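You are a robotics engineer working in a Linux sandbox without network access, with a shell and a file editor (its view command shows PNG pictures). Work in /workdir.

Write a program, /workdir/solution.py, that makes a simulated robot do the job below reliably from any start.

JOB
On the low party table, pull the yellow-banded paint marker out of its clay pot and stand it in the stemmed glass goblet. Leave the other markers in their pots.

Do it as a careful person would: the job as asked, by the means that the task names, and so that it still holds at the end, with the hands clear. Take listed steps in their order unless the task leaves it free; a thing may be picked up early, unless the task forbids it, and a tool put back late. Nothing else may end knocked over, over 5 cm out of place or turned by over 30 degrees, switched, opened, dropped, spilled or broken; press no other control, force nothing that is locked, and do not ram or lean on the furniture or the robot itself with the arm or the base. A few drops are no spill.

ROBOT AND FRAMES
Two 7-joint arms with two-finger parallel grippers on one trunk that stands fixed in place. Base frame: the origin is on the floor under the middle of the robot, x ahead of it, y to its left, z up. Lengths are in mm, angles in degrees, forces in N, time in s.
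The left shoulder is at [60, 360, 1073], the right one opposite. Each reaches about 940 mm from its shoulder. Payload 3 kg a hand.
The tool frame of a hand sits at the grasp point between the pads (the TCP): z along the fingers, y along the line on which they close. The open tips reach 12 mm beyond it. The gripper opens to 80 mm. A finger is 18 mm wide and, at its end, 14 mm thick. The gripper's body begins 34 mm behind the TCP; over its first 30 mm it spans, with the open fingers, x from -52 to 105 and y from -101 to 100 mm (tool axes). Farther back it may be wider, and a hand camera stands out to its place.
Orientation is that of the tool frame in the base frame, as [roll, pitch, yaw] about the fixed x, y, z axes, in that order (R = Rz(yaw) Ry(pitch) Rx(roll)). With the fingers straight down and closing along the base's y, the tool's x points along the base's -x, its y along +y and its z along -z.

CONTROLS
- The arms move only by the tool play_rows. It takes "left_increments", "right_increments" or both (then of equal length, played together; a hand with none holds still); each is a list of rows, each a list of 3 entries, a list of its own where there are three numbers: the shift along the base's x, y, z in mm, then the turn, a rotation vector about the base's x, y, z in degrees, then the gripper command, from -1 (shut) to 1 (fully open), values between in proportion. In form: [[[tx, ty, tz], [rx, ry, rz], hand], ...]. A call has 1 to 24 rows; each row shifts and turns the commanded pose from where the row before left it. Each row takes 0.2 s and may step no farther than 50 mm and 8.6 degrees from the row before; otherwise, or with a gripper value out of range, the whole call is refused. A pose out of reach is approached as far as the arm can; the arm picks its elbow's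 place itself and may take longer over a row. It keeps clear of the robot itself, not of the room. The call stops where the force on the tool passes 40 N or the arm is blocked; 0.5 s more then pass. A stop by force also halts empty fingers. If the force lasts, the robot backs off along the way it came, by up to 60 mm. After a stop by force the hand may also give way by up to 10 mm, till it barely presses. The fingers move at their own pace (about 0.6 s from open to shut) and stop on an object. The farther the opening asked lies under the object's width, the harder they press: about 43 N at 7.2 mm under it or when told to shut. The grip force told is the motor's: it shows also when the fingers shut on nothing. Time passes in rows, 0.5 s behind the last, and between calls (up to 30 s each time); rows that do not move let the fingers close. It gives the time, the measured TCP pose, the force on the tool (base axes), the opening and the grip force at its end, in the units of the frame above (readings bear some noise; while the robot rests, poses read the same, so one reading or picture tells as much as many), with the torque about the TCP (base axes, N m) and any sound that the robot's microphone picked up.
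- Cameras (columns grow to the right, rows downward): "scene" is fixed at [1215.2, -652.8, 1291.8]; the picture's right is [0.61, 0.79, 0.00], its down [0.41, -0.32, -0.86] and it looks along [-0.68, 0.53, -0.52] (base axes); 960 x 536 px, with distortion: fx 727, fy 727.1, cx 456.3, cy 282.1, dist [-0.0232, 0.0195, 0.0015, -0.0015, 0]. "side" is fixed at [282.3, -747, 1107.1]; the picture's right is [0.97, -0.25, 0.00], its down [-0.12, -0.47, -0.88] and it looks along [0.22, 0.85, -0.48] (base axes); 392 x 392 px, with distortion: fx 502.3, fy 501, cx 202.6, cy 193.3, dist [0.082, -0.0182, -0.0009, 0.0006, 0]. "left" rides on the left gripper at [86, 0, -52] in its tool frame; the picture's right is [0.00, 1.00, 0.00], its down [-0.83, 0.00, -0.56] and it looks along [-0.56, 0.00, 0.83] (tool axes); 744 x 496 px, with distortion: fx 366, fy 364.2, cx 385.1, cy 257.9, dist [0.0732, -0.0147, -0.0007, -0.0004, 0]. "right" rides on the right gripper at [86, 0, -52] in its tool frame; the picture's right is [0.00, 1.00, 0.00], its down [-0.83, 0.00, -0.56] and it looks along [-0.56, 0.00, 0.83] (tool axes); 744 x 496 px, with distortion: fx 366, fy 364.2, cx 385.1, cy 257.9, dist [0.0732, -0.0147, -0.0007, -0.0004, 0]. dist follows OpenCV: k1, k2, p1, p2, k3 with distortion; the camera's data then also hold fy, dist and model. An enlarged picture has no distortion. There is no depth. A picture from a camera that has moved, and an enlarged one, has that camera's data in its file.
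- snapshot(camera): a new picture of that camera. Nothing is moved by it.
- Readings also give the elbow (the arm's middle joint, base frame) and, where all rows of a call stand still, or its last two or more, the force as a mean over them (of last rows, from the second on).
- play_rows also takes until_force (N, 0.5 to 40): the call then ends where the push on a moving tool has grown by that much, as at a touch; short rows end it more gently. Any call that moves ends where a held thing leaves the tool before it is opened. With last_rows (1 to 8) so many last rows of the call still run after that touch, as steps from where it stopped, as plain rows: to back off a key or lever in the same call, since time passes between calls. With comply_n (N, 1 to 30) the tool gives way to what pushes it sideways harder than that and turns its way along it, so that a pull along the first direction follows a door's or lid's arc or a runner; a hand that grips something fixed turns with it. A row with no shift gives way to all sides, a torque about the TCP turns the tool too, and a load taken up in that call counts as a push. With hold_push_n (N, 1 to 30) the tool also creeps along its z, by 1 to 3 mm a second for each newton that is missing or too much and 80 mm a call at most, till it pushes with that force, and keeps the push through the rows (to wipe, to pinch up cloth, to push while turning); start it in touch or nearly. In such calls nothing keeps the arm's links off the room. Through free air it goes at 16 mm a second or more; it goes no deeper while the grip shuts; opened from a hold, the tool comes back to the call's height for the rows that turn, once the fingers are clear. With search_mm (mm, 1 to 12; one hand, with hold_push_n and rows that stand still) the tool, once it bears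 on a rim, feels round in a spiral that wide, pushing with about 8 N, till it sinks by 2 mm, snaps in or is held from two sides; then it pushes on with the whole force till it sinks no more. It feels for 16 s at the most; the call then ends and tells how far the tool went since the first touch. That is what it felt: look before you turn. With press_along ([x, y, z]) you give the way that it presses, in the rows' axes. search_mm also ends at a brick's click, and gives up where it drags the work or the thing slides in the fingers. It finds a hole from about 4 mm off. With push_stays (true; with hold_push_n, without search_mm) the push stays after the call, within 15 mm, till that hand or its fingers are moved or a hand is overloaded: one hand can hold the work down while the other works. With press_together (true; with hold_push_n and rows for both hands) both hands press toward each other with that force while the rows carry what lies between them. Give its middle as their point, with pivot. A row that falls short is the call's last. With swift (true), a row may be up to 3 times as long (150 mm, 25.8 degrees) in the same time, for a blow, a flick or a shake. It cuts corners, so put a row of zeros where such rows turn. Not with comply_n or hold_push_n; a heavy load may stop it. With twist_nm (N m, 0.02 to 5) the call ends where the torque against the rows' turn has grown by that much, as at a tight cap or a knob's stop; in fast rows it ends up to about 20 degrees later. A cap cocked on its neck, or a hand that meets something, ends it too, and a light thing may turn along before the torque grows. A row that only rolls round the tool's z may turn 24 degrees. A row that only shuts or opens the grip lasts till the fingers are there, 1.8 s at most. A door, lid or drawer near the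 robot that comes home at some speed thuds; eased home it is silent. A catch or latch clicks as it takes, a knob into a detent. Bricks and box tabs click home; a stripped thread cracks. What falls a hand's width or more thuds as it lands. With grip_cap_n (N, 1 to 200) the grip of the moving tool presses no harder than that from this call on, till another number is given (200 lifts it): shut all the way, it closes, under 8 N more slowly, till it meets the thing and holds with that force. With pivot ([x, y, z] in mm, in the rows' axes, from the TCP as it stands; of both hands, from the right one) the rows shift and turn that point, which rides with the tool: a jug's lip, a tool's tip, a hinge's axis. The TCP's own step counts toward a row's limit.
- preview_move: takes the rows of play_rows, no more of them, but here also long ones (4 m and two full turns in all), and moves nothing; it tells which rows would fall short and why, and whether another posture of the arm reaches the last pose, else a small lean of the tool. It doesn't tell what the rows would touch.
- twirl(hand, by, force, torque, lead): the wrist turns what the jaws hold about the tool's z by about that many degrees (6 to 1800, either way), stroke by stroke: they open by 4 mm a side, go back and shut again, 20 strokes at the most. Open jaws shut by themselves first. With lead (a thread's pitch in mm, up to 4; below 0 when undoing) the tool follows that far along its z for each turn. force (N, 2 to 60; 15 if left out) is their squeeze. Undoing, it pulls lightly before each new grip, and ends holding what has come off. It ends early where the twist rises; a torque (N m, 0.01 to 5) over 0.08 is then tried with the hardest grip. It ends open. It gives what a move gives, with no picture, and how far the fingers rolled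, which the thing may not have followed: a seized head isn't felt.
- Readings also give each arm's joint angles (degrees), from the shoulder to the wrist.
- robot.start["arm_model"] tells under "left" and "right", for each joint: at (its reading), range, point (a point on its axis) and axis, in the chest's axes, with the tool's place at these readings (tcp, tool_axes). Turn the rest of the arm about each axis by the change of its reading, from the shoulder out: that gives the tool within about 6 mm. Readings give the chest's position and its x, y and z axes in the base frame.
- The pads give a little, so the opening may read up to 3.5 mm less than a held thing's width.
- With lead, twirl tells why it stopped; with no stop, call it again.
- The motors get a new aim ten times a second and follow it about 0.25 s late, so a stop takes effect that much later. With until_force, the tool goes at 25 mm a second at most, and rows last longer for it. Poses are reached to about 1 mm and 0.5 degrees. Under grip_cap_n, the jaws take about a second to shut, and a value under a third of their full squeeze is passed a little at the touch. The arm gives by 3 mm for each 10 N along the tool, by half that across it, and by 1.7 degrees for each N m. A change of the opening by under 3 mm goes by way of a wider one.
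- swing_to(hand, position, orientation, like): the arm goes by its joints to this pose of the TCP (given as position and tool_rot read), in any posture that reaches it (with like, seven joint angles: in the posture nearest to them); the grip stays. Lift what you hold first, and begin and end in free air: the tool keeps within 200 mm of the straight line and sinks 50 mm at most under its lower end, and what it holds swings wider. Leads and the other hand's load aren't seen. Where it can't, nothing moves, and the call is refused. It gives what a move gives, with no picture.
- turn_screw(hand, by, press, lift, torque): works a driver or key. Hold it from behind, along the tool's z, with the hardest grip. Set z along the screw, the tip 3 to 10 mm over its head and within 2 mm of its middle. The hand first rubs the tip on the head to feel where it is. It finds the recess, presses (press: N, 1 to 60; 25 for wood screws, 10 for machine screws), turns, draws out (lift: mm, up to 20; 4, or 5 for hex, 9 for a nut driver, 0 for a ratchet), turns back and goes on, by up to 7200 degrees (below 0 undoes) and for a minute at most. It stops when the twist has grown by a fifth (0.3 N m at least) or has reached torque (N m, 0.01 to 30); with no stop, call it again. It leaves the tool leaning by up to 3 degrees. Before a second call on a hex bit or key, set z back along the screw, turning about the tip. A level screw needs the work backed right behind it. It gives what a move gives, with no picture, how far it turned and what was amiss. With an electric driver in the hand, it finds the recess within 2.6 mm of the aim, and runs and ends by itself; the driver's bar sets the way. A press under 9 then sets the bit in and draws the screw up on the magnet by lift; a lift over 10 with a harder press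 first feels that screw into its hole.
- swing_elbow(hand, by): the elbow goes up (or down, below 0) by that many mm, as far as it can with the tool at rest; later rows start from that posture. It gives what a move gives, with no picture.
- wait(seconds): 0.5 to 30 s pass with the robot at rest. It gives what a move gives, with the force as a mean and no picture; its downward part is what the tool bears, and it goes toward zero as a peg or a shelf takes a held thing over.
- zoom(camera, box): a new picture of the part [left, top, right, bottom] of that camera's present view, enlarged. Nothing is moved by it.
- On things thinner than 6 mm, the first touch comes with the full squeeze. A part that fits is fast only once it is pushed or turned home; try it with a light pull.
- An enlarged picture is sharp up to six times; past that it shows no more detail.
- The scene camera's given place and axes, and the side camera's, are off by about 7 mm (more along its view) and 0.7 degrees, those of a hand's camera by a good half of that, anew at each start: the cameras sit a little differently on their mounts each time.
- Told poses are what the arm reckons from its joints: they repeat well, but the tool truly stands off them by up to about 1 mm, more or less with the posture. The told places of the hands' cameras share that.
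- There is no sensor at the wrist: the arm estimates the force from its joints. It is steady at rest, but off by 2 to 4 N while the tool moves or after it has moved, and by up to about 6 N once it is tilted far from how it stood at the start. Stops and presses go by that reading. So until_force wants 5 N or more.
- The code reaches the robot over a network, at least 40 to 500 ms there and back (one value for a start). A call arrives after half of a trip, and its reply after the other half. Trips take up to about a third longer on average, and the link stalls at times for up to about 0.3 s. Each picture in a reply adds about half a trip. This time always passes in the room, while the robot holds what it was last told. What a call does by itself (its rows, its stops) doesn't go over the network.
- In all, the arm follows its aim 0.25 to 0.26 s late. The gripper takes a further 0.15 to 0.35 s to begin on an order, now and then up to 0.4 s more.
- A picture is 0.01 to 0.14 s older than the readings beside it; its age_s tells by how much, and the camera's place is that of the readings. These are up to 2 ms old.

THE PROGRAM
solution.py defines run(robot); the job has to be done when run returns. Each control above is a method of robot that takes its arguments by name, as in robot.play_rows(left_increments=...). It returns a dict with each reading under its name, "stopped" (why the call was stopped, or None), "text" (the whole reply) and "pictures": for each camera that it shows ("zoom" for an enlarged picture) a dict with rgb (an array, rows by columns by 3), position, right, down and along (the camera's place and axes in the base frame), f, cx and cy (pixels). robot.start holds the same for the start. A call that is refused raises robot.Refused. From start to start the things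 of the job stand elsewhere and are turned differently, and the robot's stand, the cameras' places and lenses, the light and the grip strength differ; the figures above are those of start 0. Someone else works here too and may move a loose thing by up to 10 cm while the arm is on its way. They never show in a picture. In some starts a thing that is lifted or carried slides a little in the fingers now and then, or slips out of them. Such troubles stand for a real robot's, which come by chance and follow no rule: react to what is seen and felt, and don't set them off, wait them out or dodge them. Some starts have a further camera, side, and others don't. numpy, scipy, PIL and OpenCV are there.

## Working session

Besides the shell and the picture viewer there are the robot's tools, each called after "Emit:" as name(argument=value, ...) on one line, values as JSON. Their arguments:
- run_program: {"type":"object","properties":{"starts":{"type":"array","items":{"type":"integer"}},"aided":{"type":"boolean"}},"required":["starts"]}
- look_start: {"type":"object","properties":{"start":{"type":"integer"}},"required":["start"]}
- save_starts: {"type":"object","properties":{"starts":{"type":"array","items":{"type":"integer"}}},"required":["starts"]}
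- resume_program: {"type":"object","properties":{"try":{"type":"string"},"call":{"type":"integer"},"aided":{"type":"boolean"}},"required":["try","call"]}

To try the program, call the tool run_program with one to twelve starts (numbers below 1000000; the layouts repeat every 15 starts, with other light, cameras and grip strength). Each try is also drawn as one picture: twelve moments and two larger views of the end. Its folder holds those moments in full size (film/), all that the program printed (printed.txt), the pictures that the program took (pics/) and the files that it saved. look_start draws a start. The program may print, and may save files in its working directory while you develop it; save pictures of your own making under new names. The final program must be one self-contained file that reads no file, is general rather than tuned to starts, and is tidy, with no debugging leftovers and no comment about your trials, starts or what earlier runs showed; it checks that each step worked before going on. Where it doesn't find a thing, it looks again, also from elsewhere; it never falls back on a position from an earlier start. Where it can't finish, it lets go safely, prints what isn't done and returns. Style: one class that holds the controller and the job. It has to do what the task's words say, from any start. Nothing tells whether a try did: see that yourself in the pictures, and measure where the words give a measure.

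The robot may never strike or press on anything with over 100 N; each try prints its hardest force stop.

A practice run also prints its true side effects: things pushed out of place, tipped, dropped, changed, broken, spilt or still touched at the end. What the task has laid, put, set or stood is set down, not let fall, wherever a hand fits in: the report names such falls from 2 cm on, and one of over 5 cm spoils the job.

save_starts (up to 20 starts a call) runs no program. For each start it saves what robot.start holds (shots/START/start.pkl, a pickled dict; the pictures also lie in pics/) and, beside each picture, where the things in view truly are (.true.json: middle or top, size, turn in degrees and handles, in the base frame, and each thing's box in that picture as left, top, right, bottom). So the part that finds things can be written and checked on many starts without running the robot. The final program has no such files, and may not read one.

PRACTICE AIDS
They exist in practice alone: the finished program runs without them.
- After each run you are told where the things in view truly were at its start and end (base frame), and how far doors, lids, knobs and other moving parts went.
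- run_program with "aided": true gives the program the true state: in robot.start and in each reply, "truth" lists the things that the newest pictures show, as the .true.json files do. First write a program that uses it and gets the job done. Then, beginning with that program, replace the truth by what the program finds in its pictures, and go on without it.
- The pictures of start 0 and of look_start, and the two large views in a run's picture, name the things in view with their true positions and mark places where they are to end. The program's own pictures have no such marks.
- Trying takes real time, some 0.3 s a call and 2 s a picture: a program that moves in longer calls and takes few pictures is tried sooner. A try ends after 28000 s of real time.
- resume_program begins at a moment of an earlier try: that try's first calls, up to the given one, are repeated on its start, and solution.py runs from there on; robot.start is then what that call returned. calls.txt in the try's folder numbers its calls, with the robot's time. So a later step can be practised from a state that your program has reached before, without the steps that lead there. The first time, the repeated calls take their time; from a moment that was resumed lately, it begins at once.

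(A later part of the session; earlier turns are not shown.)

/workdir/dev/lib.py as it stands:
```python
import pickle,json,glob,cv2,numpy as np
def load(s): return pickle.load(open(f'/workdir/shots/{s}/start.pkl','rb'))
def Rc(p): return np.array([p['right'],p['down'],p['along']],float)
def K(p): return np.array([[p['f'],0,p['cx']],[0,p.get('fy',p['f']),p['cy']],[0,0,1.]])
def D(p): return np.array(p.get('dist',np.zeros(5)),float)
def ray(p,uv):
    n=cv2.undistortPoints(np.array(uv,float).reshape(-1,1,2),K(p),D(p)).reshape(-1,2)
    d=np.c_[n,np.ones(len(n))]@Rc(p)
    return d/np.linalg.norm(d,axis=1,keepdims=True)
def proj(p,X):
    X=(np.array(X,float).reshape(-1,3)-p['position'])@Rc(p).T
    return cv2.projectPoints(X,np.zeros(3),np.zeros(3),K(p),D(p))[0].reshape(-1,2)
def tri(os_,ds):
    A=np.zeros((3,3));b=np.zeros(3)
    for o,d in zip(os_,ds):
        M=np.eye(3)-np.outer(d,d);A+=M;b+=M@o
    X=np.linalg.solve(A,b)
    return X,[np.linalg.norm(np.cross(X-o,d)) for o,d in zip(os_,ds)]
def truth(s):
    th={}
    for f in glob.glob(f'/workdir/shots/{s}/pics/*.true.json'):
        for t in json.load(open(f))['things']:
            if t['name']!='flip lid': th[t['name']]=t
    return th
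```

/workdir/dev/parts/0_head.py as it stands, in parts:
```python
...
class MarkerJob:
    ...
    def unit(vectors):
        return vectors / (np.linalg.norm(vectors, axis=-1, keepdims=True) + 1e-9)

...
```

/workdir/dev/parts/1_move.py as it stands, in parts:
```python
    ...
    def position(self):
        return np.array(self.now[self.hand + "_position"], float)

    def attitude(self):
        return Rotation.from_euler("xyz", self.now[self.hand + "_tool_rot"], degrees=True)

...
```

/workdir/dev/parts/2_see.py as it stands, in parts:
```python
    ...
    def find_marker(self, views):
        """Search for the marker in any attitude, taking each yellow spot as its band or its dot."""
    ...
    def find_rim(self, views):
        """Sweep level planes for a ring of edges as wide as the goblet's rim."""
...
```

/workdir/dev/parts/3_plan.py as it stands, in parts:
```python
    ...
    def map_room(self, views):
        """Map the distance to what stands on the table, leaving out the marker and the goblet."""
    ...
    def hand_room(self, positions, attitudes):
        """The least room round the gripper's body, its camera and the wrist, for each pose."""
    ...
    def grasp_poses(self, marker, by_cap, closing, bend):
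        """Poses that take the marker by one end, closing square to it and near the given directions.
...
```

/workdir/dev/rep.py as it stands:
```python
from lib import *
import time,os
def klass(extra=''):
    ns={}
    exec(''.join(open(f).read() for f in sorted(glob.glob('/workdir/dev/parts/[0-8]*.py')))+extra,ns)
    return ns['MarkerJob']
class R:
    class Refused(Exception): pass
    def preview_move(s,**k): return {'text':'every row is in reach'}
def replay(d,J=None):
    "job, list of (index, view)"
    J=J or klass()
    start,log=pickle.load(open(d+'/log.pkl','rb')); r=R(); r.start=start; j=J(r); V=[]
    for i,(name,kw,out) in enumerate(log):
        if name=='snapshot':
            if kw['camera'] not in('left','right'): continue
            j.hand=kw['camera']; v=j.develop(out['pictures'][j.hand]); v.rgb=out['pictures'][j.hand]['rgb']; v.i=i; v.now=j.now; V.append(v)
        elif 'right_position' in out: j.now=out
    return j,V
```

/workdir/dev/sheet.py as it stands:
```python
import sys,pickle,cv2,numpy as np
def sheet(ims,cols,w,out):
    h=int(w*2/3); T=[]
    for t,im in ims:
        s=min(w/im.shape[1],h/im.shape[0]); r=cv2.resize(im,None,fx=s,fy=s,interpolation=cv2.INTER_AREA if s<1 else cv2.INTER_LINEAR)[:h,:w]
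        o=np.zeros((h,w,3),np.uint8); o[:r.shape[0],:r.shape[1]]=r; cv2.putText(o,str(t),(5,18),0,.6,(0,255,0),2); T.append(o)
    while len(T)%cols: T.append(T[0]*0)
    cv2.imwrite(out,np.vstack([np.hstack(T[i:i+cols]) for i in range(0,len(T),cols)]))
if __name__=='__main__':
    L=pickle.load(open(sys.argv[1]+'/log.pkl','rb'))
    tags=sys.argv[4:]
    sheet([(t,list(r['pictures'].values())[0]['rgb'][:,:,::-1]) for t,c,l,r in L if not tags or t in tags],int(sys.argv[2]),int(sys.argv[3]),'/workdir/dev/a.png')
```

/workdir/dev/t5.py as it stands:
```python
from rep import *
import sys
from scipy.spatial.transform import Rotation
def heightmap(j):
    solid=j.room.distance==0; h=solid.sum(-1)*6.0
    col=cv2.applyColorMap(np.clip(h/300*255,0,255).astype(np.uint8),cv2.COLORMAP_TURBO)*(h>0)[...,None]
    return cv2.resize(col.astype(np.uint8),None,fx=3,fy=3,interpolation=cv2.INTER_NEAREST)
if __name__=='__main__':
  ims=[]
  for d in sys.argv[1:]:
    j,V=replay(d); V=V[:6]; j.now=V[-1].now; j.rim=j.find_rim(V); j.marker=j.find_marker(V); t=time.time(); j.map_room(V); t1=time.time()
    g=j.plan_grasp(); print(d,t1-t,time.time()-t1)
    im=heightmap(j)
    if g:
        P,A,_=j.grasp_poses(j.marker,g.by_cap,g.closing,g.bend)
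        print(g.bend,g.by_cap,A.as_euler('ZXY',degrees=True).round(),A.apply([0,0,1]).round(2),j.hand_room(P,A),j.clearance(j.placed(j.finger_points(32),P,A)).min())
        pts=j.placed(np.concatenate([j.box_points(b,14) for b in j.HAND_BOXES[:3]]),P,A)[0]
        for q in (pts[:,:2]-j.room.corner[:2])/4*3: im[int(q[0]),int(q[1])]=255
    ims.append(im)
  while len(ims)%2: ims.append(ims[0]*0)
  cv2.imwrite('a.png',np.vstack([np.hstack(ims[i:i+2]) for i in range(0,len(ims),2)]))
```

```bash
cd /workdir/dev; head -12 ../runs/007_start100/notes.txt; echo; cat ../runs/007_start101/notes.txt; echo; cat ../runs/007_start112/notes.txt
cat > sh2.py <<'EOF'
import sys,pickle
from sheet import sheet
# sh2.py cols width run:idx,idx ...   (idx = number of the picture)
ims=[]
for a in sys.argv[3:]:
    d,ix=a.split(':'); _,log=pickle.load(open(f'/workdir/runs/{d}/log.pkl','rb'))
    P=[(i,list(o['pictures'].values())[0]['rgb'][:,:,::-1]) for i,(n,k,o) in enumerate(log) if n=='snapshot']
    for k in ix.split(','): ims.append((f'{d[9:]}:{k} call{P[int(k)][0]}',P[int(k)][1]))
sheet(ims,int(sys.argv[1]),int(sys.argv[2]),'/workdir/dev/a.png')
EOF
python3 sh2.py 3 520 007_start100:6 007_start101:6,7,8,9 007_start112:6,7,9,12
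```

```text
23 t=15.9 find_rim [606.53, 92.46, 580.05]
23 t=15.9 find_marker ([457.59, -49.07, 538.33], [0.08, -0.23, -0.97], [0.6, 0.67, 0.59, 0.42, 0.52, 0.55])
32 t=15.9 plan_standing [135.0, -0.0, 144.0]
32 t=15.9 plan_grasp (array([40]), array([ True]), [-171.87, 13.76, 142.47], 2)
58 t=61.4 find_rim [606.51, 92.86, 579.72]
58 t=61.4 find_marker ([457.54, -49.17, 537.73], [0.08, -0.23, -0.97], [0.59, 0.65, 0.57, 0.41, 0.44, 0.54])
67 t=61.4 plan_standing [135.0, 0.0, 144.0]
67 t=61.4 plan_grasp (array([40]), array([ True]), [-172.01, 13.87, 142.5], 2)
93 t=104.8 find_rim [606.74, 92.79, 579.2]
93 t=104.8 find_marker ([457.62, -49.12, 537.94], [0.08, -0.23, -0.97], [0.6, 0.64, 0.59, 0.4, 0.44, 0.54])
102 t=104.8 plan_standing [135.0, 0.0, 144.0]
102 t=104.8 plan_grasp (array([40]), array([ True]), [-171.98, 13.66, 142.46], 2)

23 t=19.0 find_rim [591.12, 68.84, 577.82]
23 t=19.0 find_marker ([455.54, -49.77, 537.28], [0.07, -0.23, -0.97], [0.59, 0.62, 0.57, 0.4, 0.5, 0.54])
25 t=19.0 plan_standing [150.0, 0.0, 146.0]
25 t=19.0 plan_grasp (array([30]), array([ True]), [146.77, 8.8, 160.64], 2)
34 t=50.0 pick [456.14, -51.39, 529.21]
35 t=50.0 check_hold (([-5.89, -0.18, -8.66], [0.5, -0.0, 0.86], 0), 10.4)
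36 t=50.0 plan_standing [150.0, 0.0, 145.69]
36 t=50.0 carrying_height 733.02
39 t=54.4 check_hold (([-9.22, -0.24, -5.64], [0.55, -0.0, 0.83], 0), 10.4)
58 t=72.7 find_rim [591.24, 68.82, 578.26]
59 t=72.7 check_hold (([-4.95, -0.02, -9.18], [0.48, -0.0, 0.88], 0), 10.4)
60 t=72.7 plan_standing [30.0, 0.0, 147.05]
60 t=72.7 carrying_height 773.53
63 t=86.5 check_hold (([-7.57, -0.12, -6.7], [0.52, -0.0, 0.85], 0), 10.4)
63 t=86.5 check_goblet [594.17, 71.5, 578.26]
66 t=90.0 check_hold (([-7.76, -0.14, -6.67], [0.53, 0.0, 0.85], 0), 10.4)
68 t=94.7 lower (np.True_, [593.4, 71.4, 599.6])
74 t=100.8 check_goblet [593.19, 71.36, 578.26]
74 t=100.8 find_marker None
94 t=118.8 find_rim [591.37, 69.05, 577.94]
94 t=118.8 find_marker ([598.93, 73.15, 596.67], [-0.0, -0.0, -1.0], [0.46, 0.47, 0.4, 0.44, 0.52, 0.57])

23 t=17.2 find_rim [642.37, 116.19, 581.97]
23 t=17.2 find_marker ([509.54, 0.84, 538.67], [0.09, -0.23, -0.97], [0.64, 0.64, 0.56, 0.52, 0.51, 0.55])
31 t=17.2 plan_standing [105.0, 0.0, 146.0]
31 t=17.2 plan_grasp (array([30]), array([ True]), [149.88, 9.01, 160.89], 2)
40 t=47.5 pick [506.17, -1.52, 530.34]
41 t=47.5 check_hold (([-8.64, -0.13, -6.29], [0.53, -0.0, 0.85], 0), 10.4)
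46 t=47.5 plan_standing [120.0, 0.0, 151.82]
46 t=47.5 carrying_height 738.01
49 t=52.2 check_hold (([-8.59, -0.25, -6.38], [0.53, 0.0, 0.85], 0), 10.4)
49 t=52.2 check_goblet [641.13, 116.3, 581.97]
52 t=55.5 check_hold (([-8.27, -0.17, -6.56], [0.53, -0.0, 0.85], 0), 10.4)
54 t=60.5 lower (np.True_, [637.8, 120.3, 589.2])
60 t=66.4 check_goblet [640.93, 117.18, 581.97]
60 t=66.4 find_marker None
81 t=83.6 find_rim [643.21, 117.32, 580.02]
81 t=83.6 find_marker ([644.54, 114.67, 600.05], [0.01, 0.01, -1.0], [0.48, 0.43, 0.4, 0.37, 0.51, 0.47])
```

View /workdir/dev/a.png

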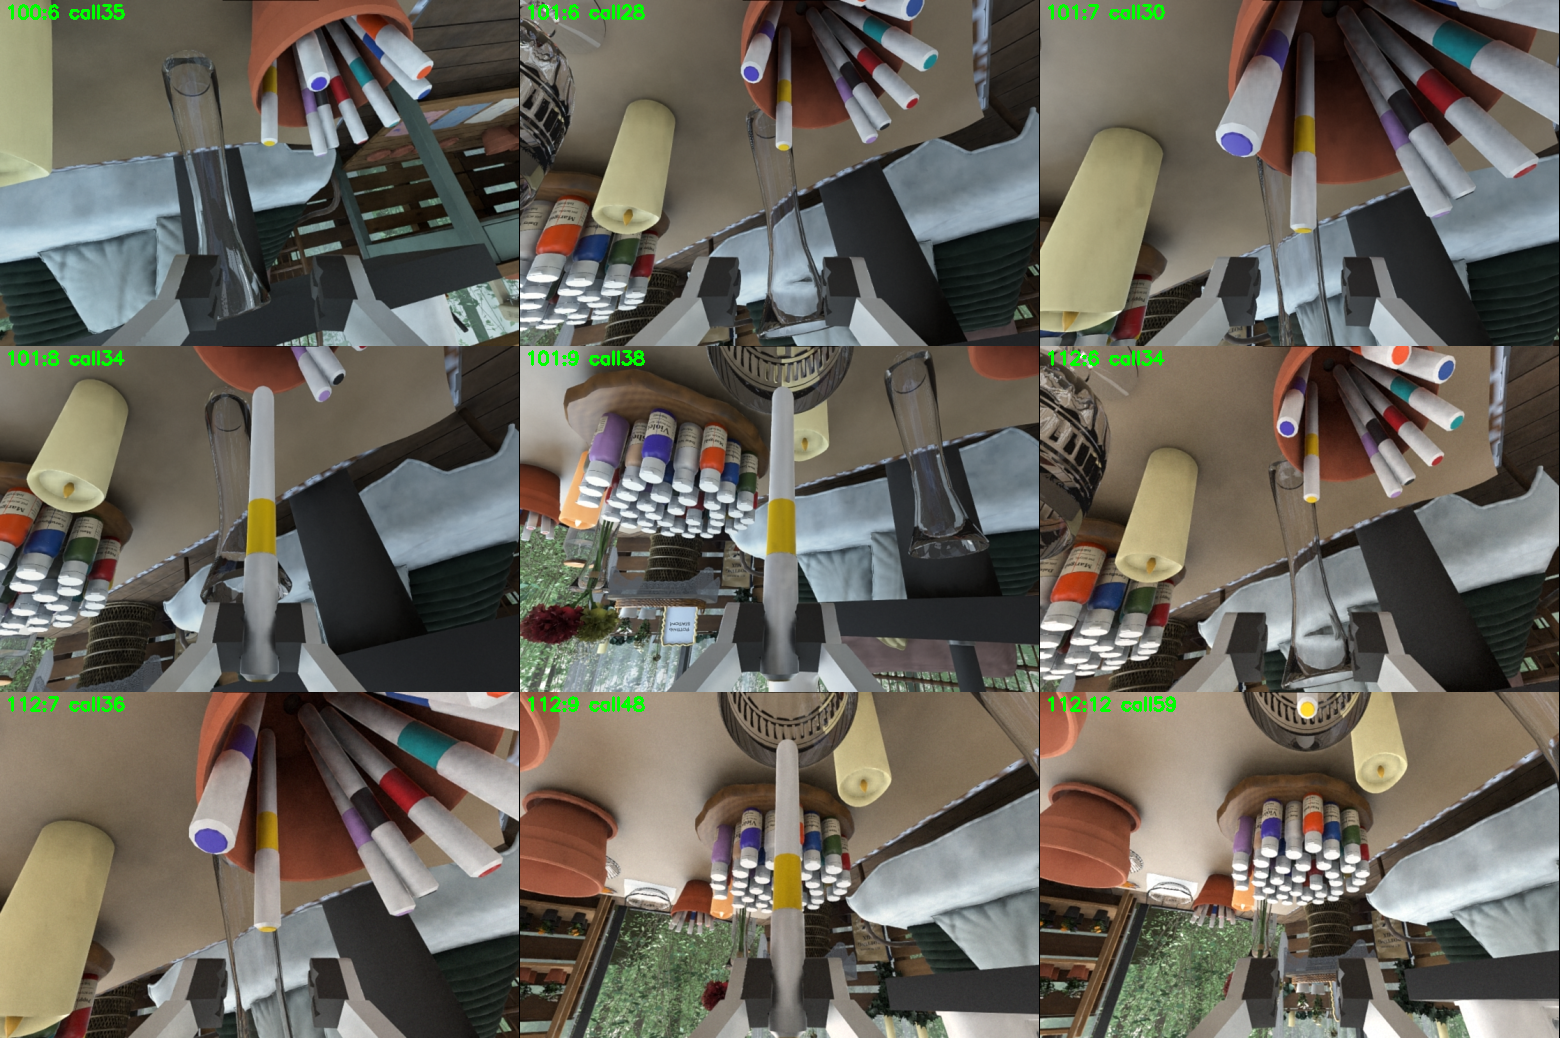

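```bash
cd /workdir/dev; cat > calls.py <<'EOF'
import sys,pickle,numpy as np
_,log=pickle.load(open(f'/workdir/runs/{sys.argv[1]}/log.pkl','rb'))
for i in range(int(sys.argv[2]),min(len(log),int(sys.argv[3])+1)):
    n,k,o=log[i]
    if n=='play_rows':
        h='right' if 'right_increments' in k else 'left'; r=k[h+'_increments']
        print(i,h[0],len(r),np.round(r[0][0],1),round(r[0][2],2),k.get('until_force',''),'t',o['time_s'],o[h+'_position'],'F',o[h+'_ft_force'],'gap',o[h+'_finger_gap'],o[h+'_grip_force'],o['stopped'] or '',[f'{a}:{o[a]}' for a in o if 'sound' in a or 'hear' in a] or '')
    elif n=='snapshot': print(i,'snap')
    else: print(i,n,o['text'][:130])
EOF
python3 calls.py 007_start101 26 34; python3 calls.py 007_start101 63 70; python3 calls.py 007_start112 49 56
cat > t6.py <<'EOF'
from rep import *
import sys
from scipy.spatial.transform import Rotation
from t5 import heightmap
ims=[]
for d in sys.argv[1:]:
    j,V=replay(d); V=V[:6]; j.now=V[-1].now; j.rim=j.find_rim(V); j.marker=j.find_marker(V); j.map_room(V); ims.append(heightmap(j))
    roll,bend=np.mgrid[0:360:10,0:41:10].reshape(2,-1)
    level=j.unit(np.cross(j.UP,j.marker.axis)); closing=Rotation.from_rotvec(roll[:,None]*j.marker.axis,degrees=True).apply(level)
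    P,A,_=j.grasp_poses(j.marker,roll>=0,closing,bend); back=-A.apply([0,0,1])
    f=j.hand_room(P,A); t=np.min([j.hand_room(P+back*k,A) for k in(0,15,40,80,140)],0); v=np.min([j.hand_room(P+j.UP*k,A) for k in(0,15,40,80,140)],0)
    yaw=np.degrees(np.arctan2(A.apply([1,0,0])[:,1],A.apply([1,0,0])[:,0]))%360
    if len(ims)<3:
      for r in range(36):
        s=slice(5*r,5*r+5)
        if t[s].max()>8: print(roll[5*r],int(yaw[5*r+2]),' | '.join(f'{a:3.0f}{b:3.0f}{c:3.0f}' for a,b,c in zip(f[s],t[s],v[s])))
    print()
cv2.imwrite('a.png',np.hstack(ims))
EOF
python3 t6.py ../runs/007_*
```

```text
26 r 19 [ 3.3 -1.5  0. ] -0.2  t 38.2 [506.0, -62.1, 879.5] F [-2.1, 3.1, -0.2] gap 32.0 0.0  
27 r 6 [  0.    0.2 -37.1] -0.2  t 40.1 [506.1, -60.8, 656.8] F [-1.5, 0.9, 1.1] gap 32.0 0.0  
28 snap
29 r 4 [ -7.9   1.5 -21. ] -0.2  t 42.3 [474.1, -54.8, 572.5] F [-0.7, 2.1, 0.5] gap 32.0 0.0  
30 snap
31 r 6 [-3.   0.6 -7.2] -0.2 8 t 45.5 [456.3, -51.0, 529.2] F [-0.9, 1.5, 0.6] gap 32.0 0.1  
32 r 1 [0. 0. 0.] -1.0  t 46.9 [456.6, -51.2, 529.6] F [-1.2, 1.0, 1.0] gap 10.4 31.1  
33 r 12 [ 0.   0.  14.6] -1.0  t 50.0 [456.0, -51.3, 704.6] F [0.0, 0.0, 0.5] gap 10.4 30.9  
34 snap
63 r 1 [ 4.9  4.3 -3.8] -1.0  t 88.0 [588.3, 68.1, 728.8] F [0.4, 1.3, 0.5] gap 10.4 31.0  
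64 r 6 [  0.    0.  -11.7] -1.0  t 90.0 [588.5, 68.7, 659.6] F [0.3, 1.0, 1.4] gap 10.4 31.1  
65 snap
66 r 4 [  0.2   0.  -11.3] -1.0  t 92.1 [589.9, 68.8, 613.4] F [-1.0, 1.8, 0.8] gap 10.4 31.7  
67 r 13 [-0.1 -0.  -2.8] -1.0 5 t 94.7 [593.4, 71.4, 599.6] F [-0.5, 2.3, 1.1] gap 10.4 31.0 stopped in row 10 (right hand): the arm was blocked (forearm on something outside); the commanded pose is now the measured one 
68 r 1 [0. 0. 0.] -0.45  t 96.0 [593.0, 71.0, 599.1] F [-0.3, 1.6, 1.2] gap 22.3 0.0  
69 r 6 [ 0.  0. 10.] -0.45  t 98.0 [591.7, 70.5, 658.0] F [-0.6, 2.6, -1.1] gap 22.3 0.1  
70 r 2 [ 0.   0.  27.5] -0.45  t 99.2 [591.6, 70.6, 712.3] F [-0.5, 1.8, 1.0] gap 22.3 0.0  
49 r 1 [-1.   0.5 -5.6] -1.0  t 53.5 [638.5, 120.7, 733.3] F [0.8, 0.7, 2.1] gap 10.4 33.5  
50 r 6 [ -0.   -0.  -11.9] -1.0  t 55.5 [638.6, 120.6, 661.3] F [0.4, 0.8, 2.0] gap 10.4 32.9  
51 snap
52 r 4 [ -0.   -0.2 -10.8] -1.0  t 57.5 [638.1, 119.9, 618.7] F [-0.5, 1.1, 2.1] gap 10.4 32.6  
53 r 13 [ 0.  -0.  -2.9] -1.0 5 t 60.5 [637.8, 120.3, 589.2] F [0.6, 0.5, 3.0] gap 10.4 32.9 stopped in row 12 (right hand): the force on the tool changed by as much as was asked; the commanded pose now lies on the row's line, as far along as the tool got 
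54 r 1 [0. 0. 0.] -0.45  t 62.0 [637.8, 120.2, 589.0] F [-0.2, 1.0, 1.3] gap 22.6 0.1  
55 r 6 [ 0.  0. 10.] -0.45  t 63.8 [637.8, 119.4, 649.1] F [-0.1, 0.0, 2.5] gap 22.6 0.1  
56 r 2 [ 0.   0.  27.5] -0.45  t 64.9 [638.3, 119.4, 703.9] F [0.2, 0.6, 1.5] gap 22.6 0.3  
90 13   0  0  0 |   0  0  0 |   5  5  5 |  12 12 12 |   9  9  9
100 3   0  0  0 |   0  0  0 |   6  6  6 |  11 11 11 |  18 18 18
110 354   0  0  0 |   0  0  0 |   4  4  4 |  12 12 12 |  17 17 17
120 344   0  0  0 |   0  0  0 |   5  5  5 |  14 14 14 |  13 13 13
130 335   0  0  0 |   0  0  0 |   7  7  7 |  14 14 14 |  11 11 11
140 326   0  0  0 |   0  0  0 |   9  9  9 |  14 14 14 |  12 12 12

100 3   0  0  0 |   0  0  0 |   8  8  8 |  13 13 13 |  10  9 10
110 353   0  0  0 |   0  0  0 |   6  6  6 |  12 12 12 |   3  3  3
120 344   0  0  0 |   0  0  0 |   5  5  5 |  13 13 13 |   4  4  4
130 334   0  0  0 |   0  0  0 |   8  8  8 |  12 12 12 |  10 10 10
140 325   0  0  0 |   0  0  0 |   8  8  8 |  14 14 14 |  12 12 12
150 315   0  0  0 |   0  0  0 |   9  9  9 |   5  5  5 |   0  0  0
```

View /workdir/dev/a.png

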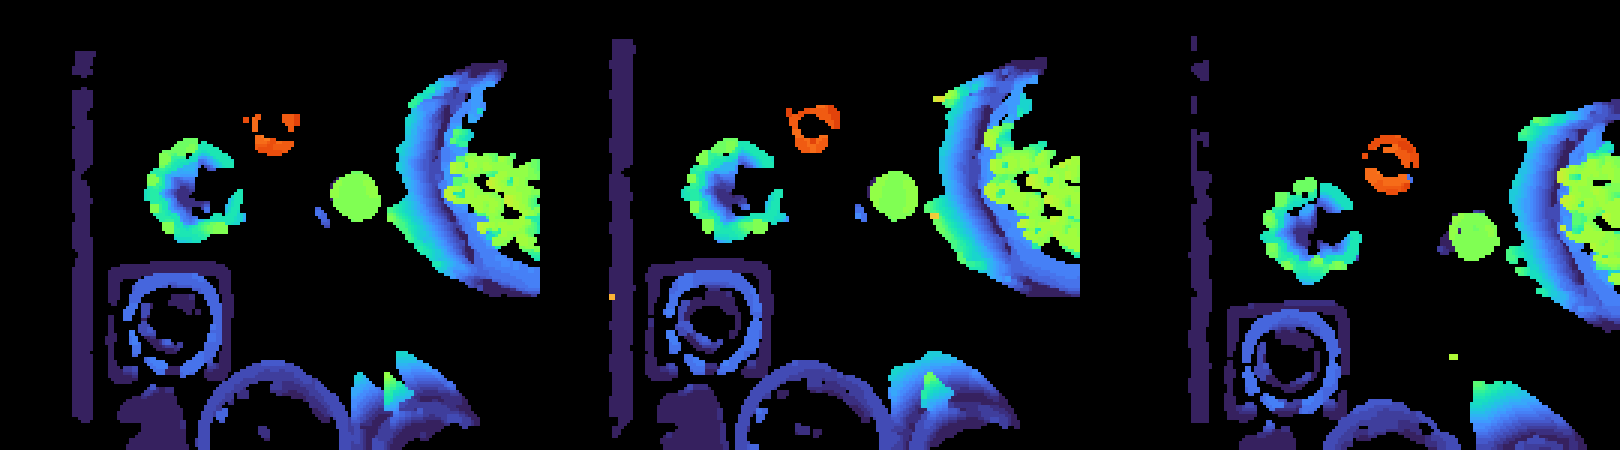

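```bash
cd /workdir/dev; cat > fk.py <<'EOF'
import pickle,sys,numpy as np
from scipy.spatial.transform import Rotation as Ro
def fk(start,h,q):
    a=start['arm_model'][h]; P=np.array(a['point']+[a['tcp']],float); A=np.array(a['axis']+[a['tool_axes'][2]],float)
    for i in range(7):
        R=Ro.from_rotvec(A[i]/np.linalg.norm(A[i])*(q[i]-a['at'][i]),degrees=True)
        P[i+1:]=P[i]+R.apply(P[i+1:]-P[i]); A[i+1:]=R.apply(A[i+1:])
    return P+start['chest position'],A
if __name__=='__main__':
  for d,ix in (('007_start101',(21,25,26,27,31,33,37,60,61,62,64,66,67)),('007_start112',(32,37,39,47,53)),('007_start100',(33,34))):
    s,log=pickle.load(open(f'/workdir/runs/{d}/log.pkl','rb'))
    for i in ix:
        o=log[i][2]
        if 'right_elbow' not in o: continue
        q=o['right_joint angles']; P,A=fk(s,'right',q)
        print(d[9:],i,np.round(q).astype(int),'E',P[3].round(),'W',P[5].round(),'j6ax',A[5].round(2),'f',A[4].round(2),'tcp',P[7].round())
EOF
python3 fk.py; python3 - <<'EOF'
import cv2,glob
print(glob.glob('/workdir/runs/007_start101/film/*'))
EOF
```

```text
101 21 [ 19  24  16 116  12  68  28] E [ 242. -272. 1330.] W [ 487.  -74. 1096.] j6ax [-0.4   0.88  0.25] f [ 0.5   0.44 -0.75] tcp [443. -32. 880.]
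101 25 [ 19  24  16 116  12  68  28] E [ 242. -272. 1329.] W [ 488.  -74. 1096.] j6ax [-0.4   0.88  0.25] f [ 0.5   0.44 -0.75] tcp [443. -33. 879.]
101 26 [  -5   27   36  117   -2   57 -113] E [ 265. -328. 1325.] W [ 510. -123. 1096.] j6ax [-0.49  0.84  0.24] f [ 0.48  0.49 -0.73] tcp [506. -62. 880.]
101 27 [   5   56   24  108  -14   39 -110] E [ 360. -300. 1188.] W [ 513. -125.  872.] j6ax [-0.53  0.81  0.26] f [ 0.2   0.41 -0.89] tcp [506. -61. 656.]
101 31 [  10   73   20  101  -18   28 -108] E [ 374. -273. 1092.] W [ 466. -119.  743.] j6ax [-0.55  0.79  0.28] f [ 0.03  0.35 -0.94] tcp [455. -51. 529.]
101 33 [   3   46   29  120  -12   36 -107] E [ 337. -307. 1238.] W [ 467. -121.  918.] j6ax [-0.56  0.78  0.28] f [ 0.14  0.42 -0.89] tcp [455. -52. 704.]
101 37 [   7   71   36   70   -6   64 -120] E [ 372. -272. 1114.] W [630. -43. 928.] j6ax [-0.38  0.79  0.49] f [ 0.5   0.62 -0.61] tcp [599.  64. 732.]
101 60 [ 52  47 -16 114 -20 -12  35] E [ 254. -151. 1232.] W [458. -63. 908.] j6ax [-0.83  0.48 -0.31] f [ 0.39  0.09 -0.92] tcp [583.  66. 773.]
101 61 [ 52  53 -17 111 -18 -15  35] E [ 262. -138. 1200.] W [458. -66. 868.] j6ax [-0.83  0.47 -0.31] f [ 0.37  0.04 -0.93] tcp [583.  64. 733.]
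101 64 [ 52  65 -17 101 -15 -18  35] E [ 275. -121. 1132.] W [463. -62. 793.] j6ax [-0.82  0.47 -0.31] f [ 0.35 -0.   -0.94] tcp [589.  68. 659.]
101 66 [ 51  73 -16  94 -13 -18  34] E [ 281. -120. 1090.] W [465. -61. 748.] j6ax [-0.83  0.47 -0.31] f [ 0.34 -0.01 -0.94] tcp [590.  69. 613.]
101 67 [ 51  76 -16  91 -12 -19  34] E [ 282. -120. 1072.] W [467. -60. 732.] j6ax [-0.82  0.48 -0.31] f [ 0.35 -0.01 -0.94] tcp [594.  71. 599.]
112 32 [   6   38   30   98   -6   65 -112] E [ 304. -292. 1280.] W [ 567.  -65. 1097.] j6ax [-0.55  0.8   0.24] f [ 0.54  0.56 -0.63] tcp [561.  -6. 881.]
112 37 [  16   79   21   82  -15   41 -112] E [ 365. -244. 1058.] W [520. -63. 745.] j6ax [-0.54  0.8   0.26] f [ 0.2   0.42 -0.88] tcp [507.  -2. 529.]
112 39 [   9   53   27  102  -11   47 -110] E [ 347. -275. 1203.] W [523. -66. 920.] j6ax [-0.57  0.77  0.27] f [ 0.27  0.49 -0.83] tcp [508.  -2. 705.]
112 47 [ 15  70  30  69   1  46 -94] E [ 360. -238. 1116.] W [610.  -4. 924.] j6ax [-0.38  0.8   0.47] f [ 0.48  0.6  -0.63] tcp [640. 120. 739.]
112 53 [ 25  99  27  32   2  53 -99] E [ 317. -198.  953.] W [606.   3. 779.] j6ax [-0.29  0.83  0.47] f [ 0.59  0.54 -0.6 ] tcp [638. 121. 589.]
100 33 [   5   55   42   75  -21  100 -134] E [ 348. -277. 1203.] W [ 617.  -14. 1091.] j6ax [-0.68  0.69  0.26] f [ 0.55  0.71 -0.44] tcp [539. -13. 880.]
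100 34 [  14   82   33   59  -28   87 -138] E [ 361. -236. 1049.] W [613. -12. 848.] j6ax [-0.64  0.74  0.22] f [ 0.48  0.6  -0.64] tcp [539. -13. 636.]
['/workdir/runs/007_start101/film/04_51s.png', '/workdir/runs/007_start101/film/11_126s.png', '/workdir/runs/007_start101/film/06_73s.png', '/workdir/runs/007_start101/film/08_98s.png', '/workdir/runs/007_start101/film/03_38s.png', '/workdir/runs/007_start101/film/09_103s.png', '/workdir/runs/007_start101/film/00_0s.png', '/workdir/runs/007_start101/film/10_116s.png', '/workdir/runs/007_start101/film/07_86s.png', '/workdir/runs/007_start101/film/02_31s.png', '/workdir/runs/007_start101/film/01_11s.png', '/workdir/runs/007_start101/film/05_62s.png']
```

View /workdir/runs/007_start101/film.png

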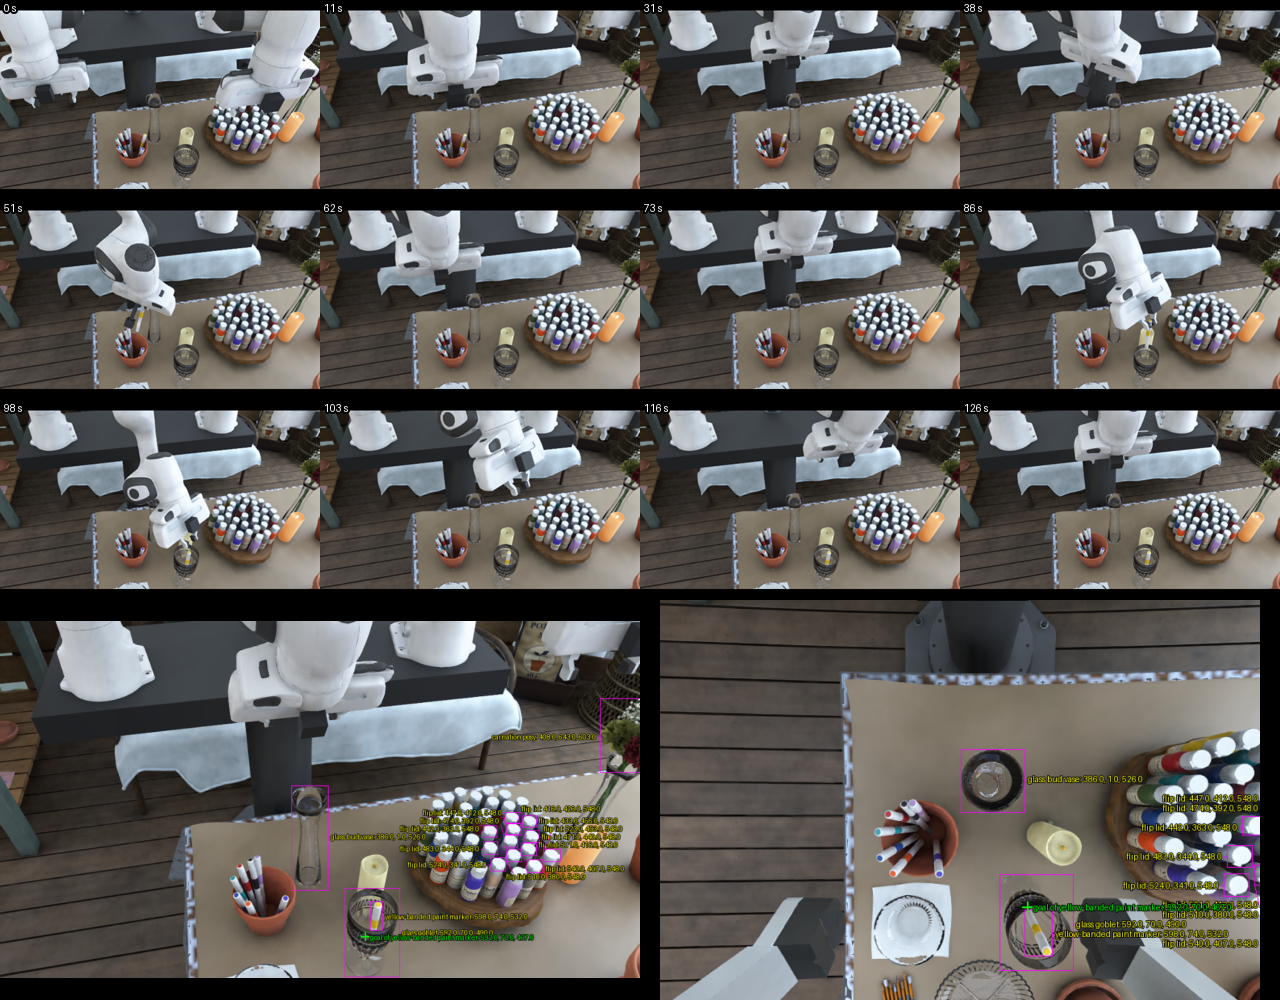

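```bash
cd /workdir/dev; cat > t7.py <<'EOF'
from rep import *
from scipy.spatial.transform import Rotation
import sys
J=klass('''
    def links(self, angles):
        arm = self.robot.start["arm_model"][self.hand]
        turn = Rotation.from_matrix([np.transpose(self.now["chest axes"])] * len(angles))
        shift, points, axes = self.now["chest position"], [], []
        for angle, point, axis in zip((angles - arm["at"]).T, arm["point"], arm["axis"]):
            points.append(shift + turn.apply(point))
            axes.append(turn.apply(axis))
            turn = turn * Rotation.from_rotvec(np.outer(angle, axis), degrees=True)
            shift = points[-1] - turn.apply(point)
        tool = shift + turn.apply(arm["tcp"]), turn * Rotation.from_matrix(np.transpose(arm["tool_axes"]))
        return np.array(points), np.array(axes), tool

    def follow(self, angles, positions, attitudes, W=None):
        for steps_left in (*range(12, 0, -1), 1, 1):
            points, axes, (tcp, tool) = self.links(angles)
            error = np.c_[(positions - tcp) / 300, (attitudes * tool.inv()).as_rotvec()] / steps_left
            effect = np.dstack([np.cross(axes, tcp - points) / 300, axes]).transpose(1, 2, 0)
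            angles = angles + np.degrees(np.linalg.pinv(effect) @ error[..., None])[..., 0]
        return angles
''')
for d in sys.argv[1:]:
    s,log=pickle.load(open(f'/workdir/runs/{d}/log.pkl','rb')); r=R(); r.start=s; j=J(r); j.hand='right'
    q=np.array([s['right_joint angles']]); last=None
    for i,(n,k,o) in enumerate(log[:70]):
        if n=='snapshot' and last is not None and j.position()[2]>870 : q=np.array([last['right_joint angles']])
        if 'right_elbow' not in o or 'right_increments' not in k: continue
        j.now=last=o
        q=j.follow(q,j.position()[None],Rotation.concatenate([j.attitude()]))
        qa=np.array([o['right_joint angles']]); P,A,_=j.links(q); Pa,Aa,_=j.links(qa)
        if j.position()[2]<740: print(d[9:],i,q[0].round(),qa[0].round(),'W err',np.linalg.norm(P[5]-Pa[5]).round(),'bracket err',np.linalg.norm(P[5]+85*A[5]-Pa[5]-85*Aa[5]).round())
EOF
python3 t7.py 007_start101 007_start112 | awk 'NR%2==1'
```

```text
101 27 [   5.   56.   24.  108.  -14.   39. -111.] [   5.   56.   24.  108.  -14.   39. -110.] W err 1.0 bracket err 2.0
101 31 [  11.   72.   19.  101.  -16.   28. -109.] [  10.   73.   20.  101.  -18.   28. -108.] W err 2.0 bracket err 2.0
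101 33 [   3.   46.   28.  120.  -12.   36. -108.] [   3.   46.   29.  120.  -12.   36. -107.] W err 1.0 bracket err 2.0
101 37 [   8.   70.   35.   70.   -5.   64. -120.] [   7.   71.   36.   70.   -6.   64. -120.] W err 0.0 bracket err 1.0
101 63 [ 52.  54. -17. 109. -19. -16.  36.] [ 52.  54. -16. 109. -18. -16.  34.] W err 2.0 bracket err 3.0
101 66 [ 52.  73. -17.  94. -15. -18.  37.] [ 51.  73. -16.  94. -13. -18.  34.] W err 4.0 bracket err 6.0
101 68 [ 52.  76. -17.  91. -14. -19.  37.] [ 52.  76. -16.  91. -12. -18.  34.] W err 5.0 bracket err 7.0
112 33 [  12.   64.   23.   88.  -13.   50. -112.] [  12.   64.   23.   88.  -12.   50. -112.] W err 0.0 bracket err 0.0
112 37 [  16.   79.   21.   82.  -14.   41. -112.] [  16.   79.   21.   82.  -15.   41. -112.] W err 1.0 bracket err 1.0
112 39 [   9.   53.   27.  103.  -11.   47. -110.] [   9.   53.   27.  102.  -11.   47. -110.] W err 1.0 bracket err 1.0
112 47 [ 15.  69.  29.  69.   1.  46. -94.] [ 15.  70.  30.  69.   1.  46. -94.] W err 0.0 bracket err 0.0
112 50 [ 18.  81.  28.  58.   1.  46. -97.] [ 18.  81.  28.  58.  -0.  46. -96.] W err 1.0 bracket err 1.0
112 53 [ 24.  98.  28.  33.   0.  52. -99.] [ 25.  99.  27.  32.   2.  53. -99.] W err 1.0 bracket err 1.0
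112 55 [ 18.  82.  28.  57.   1.  45. -97.] [  23.   81.   21.   56.   10.   46. -101.] W err 6.0 bracket err 8.0
```

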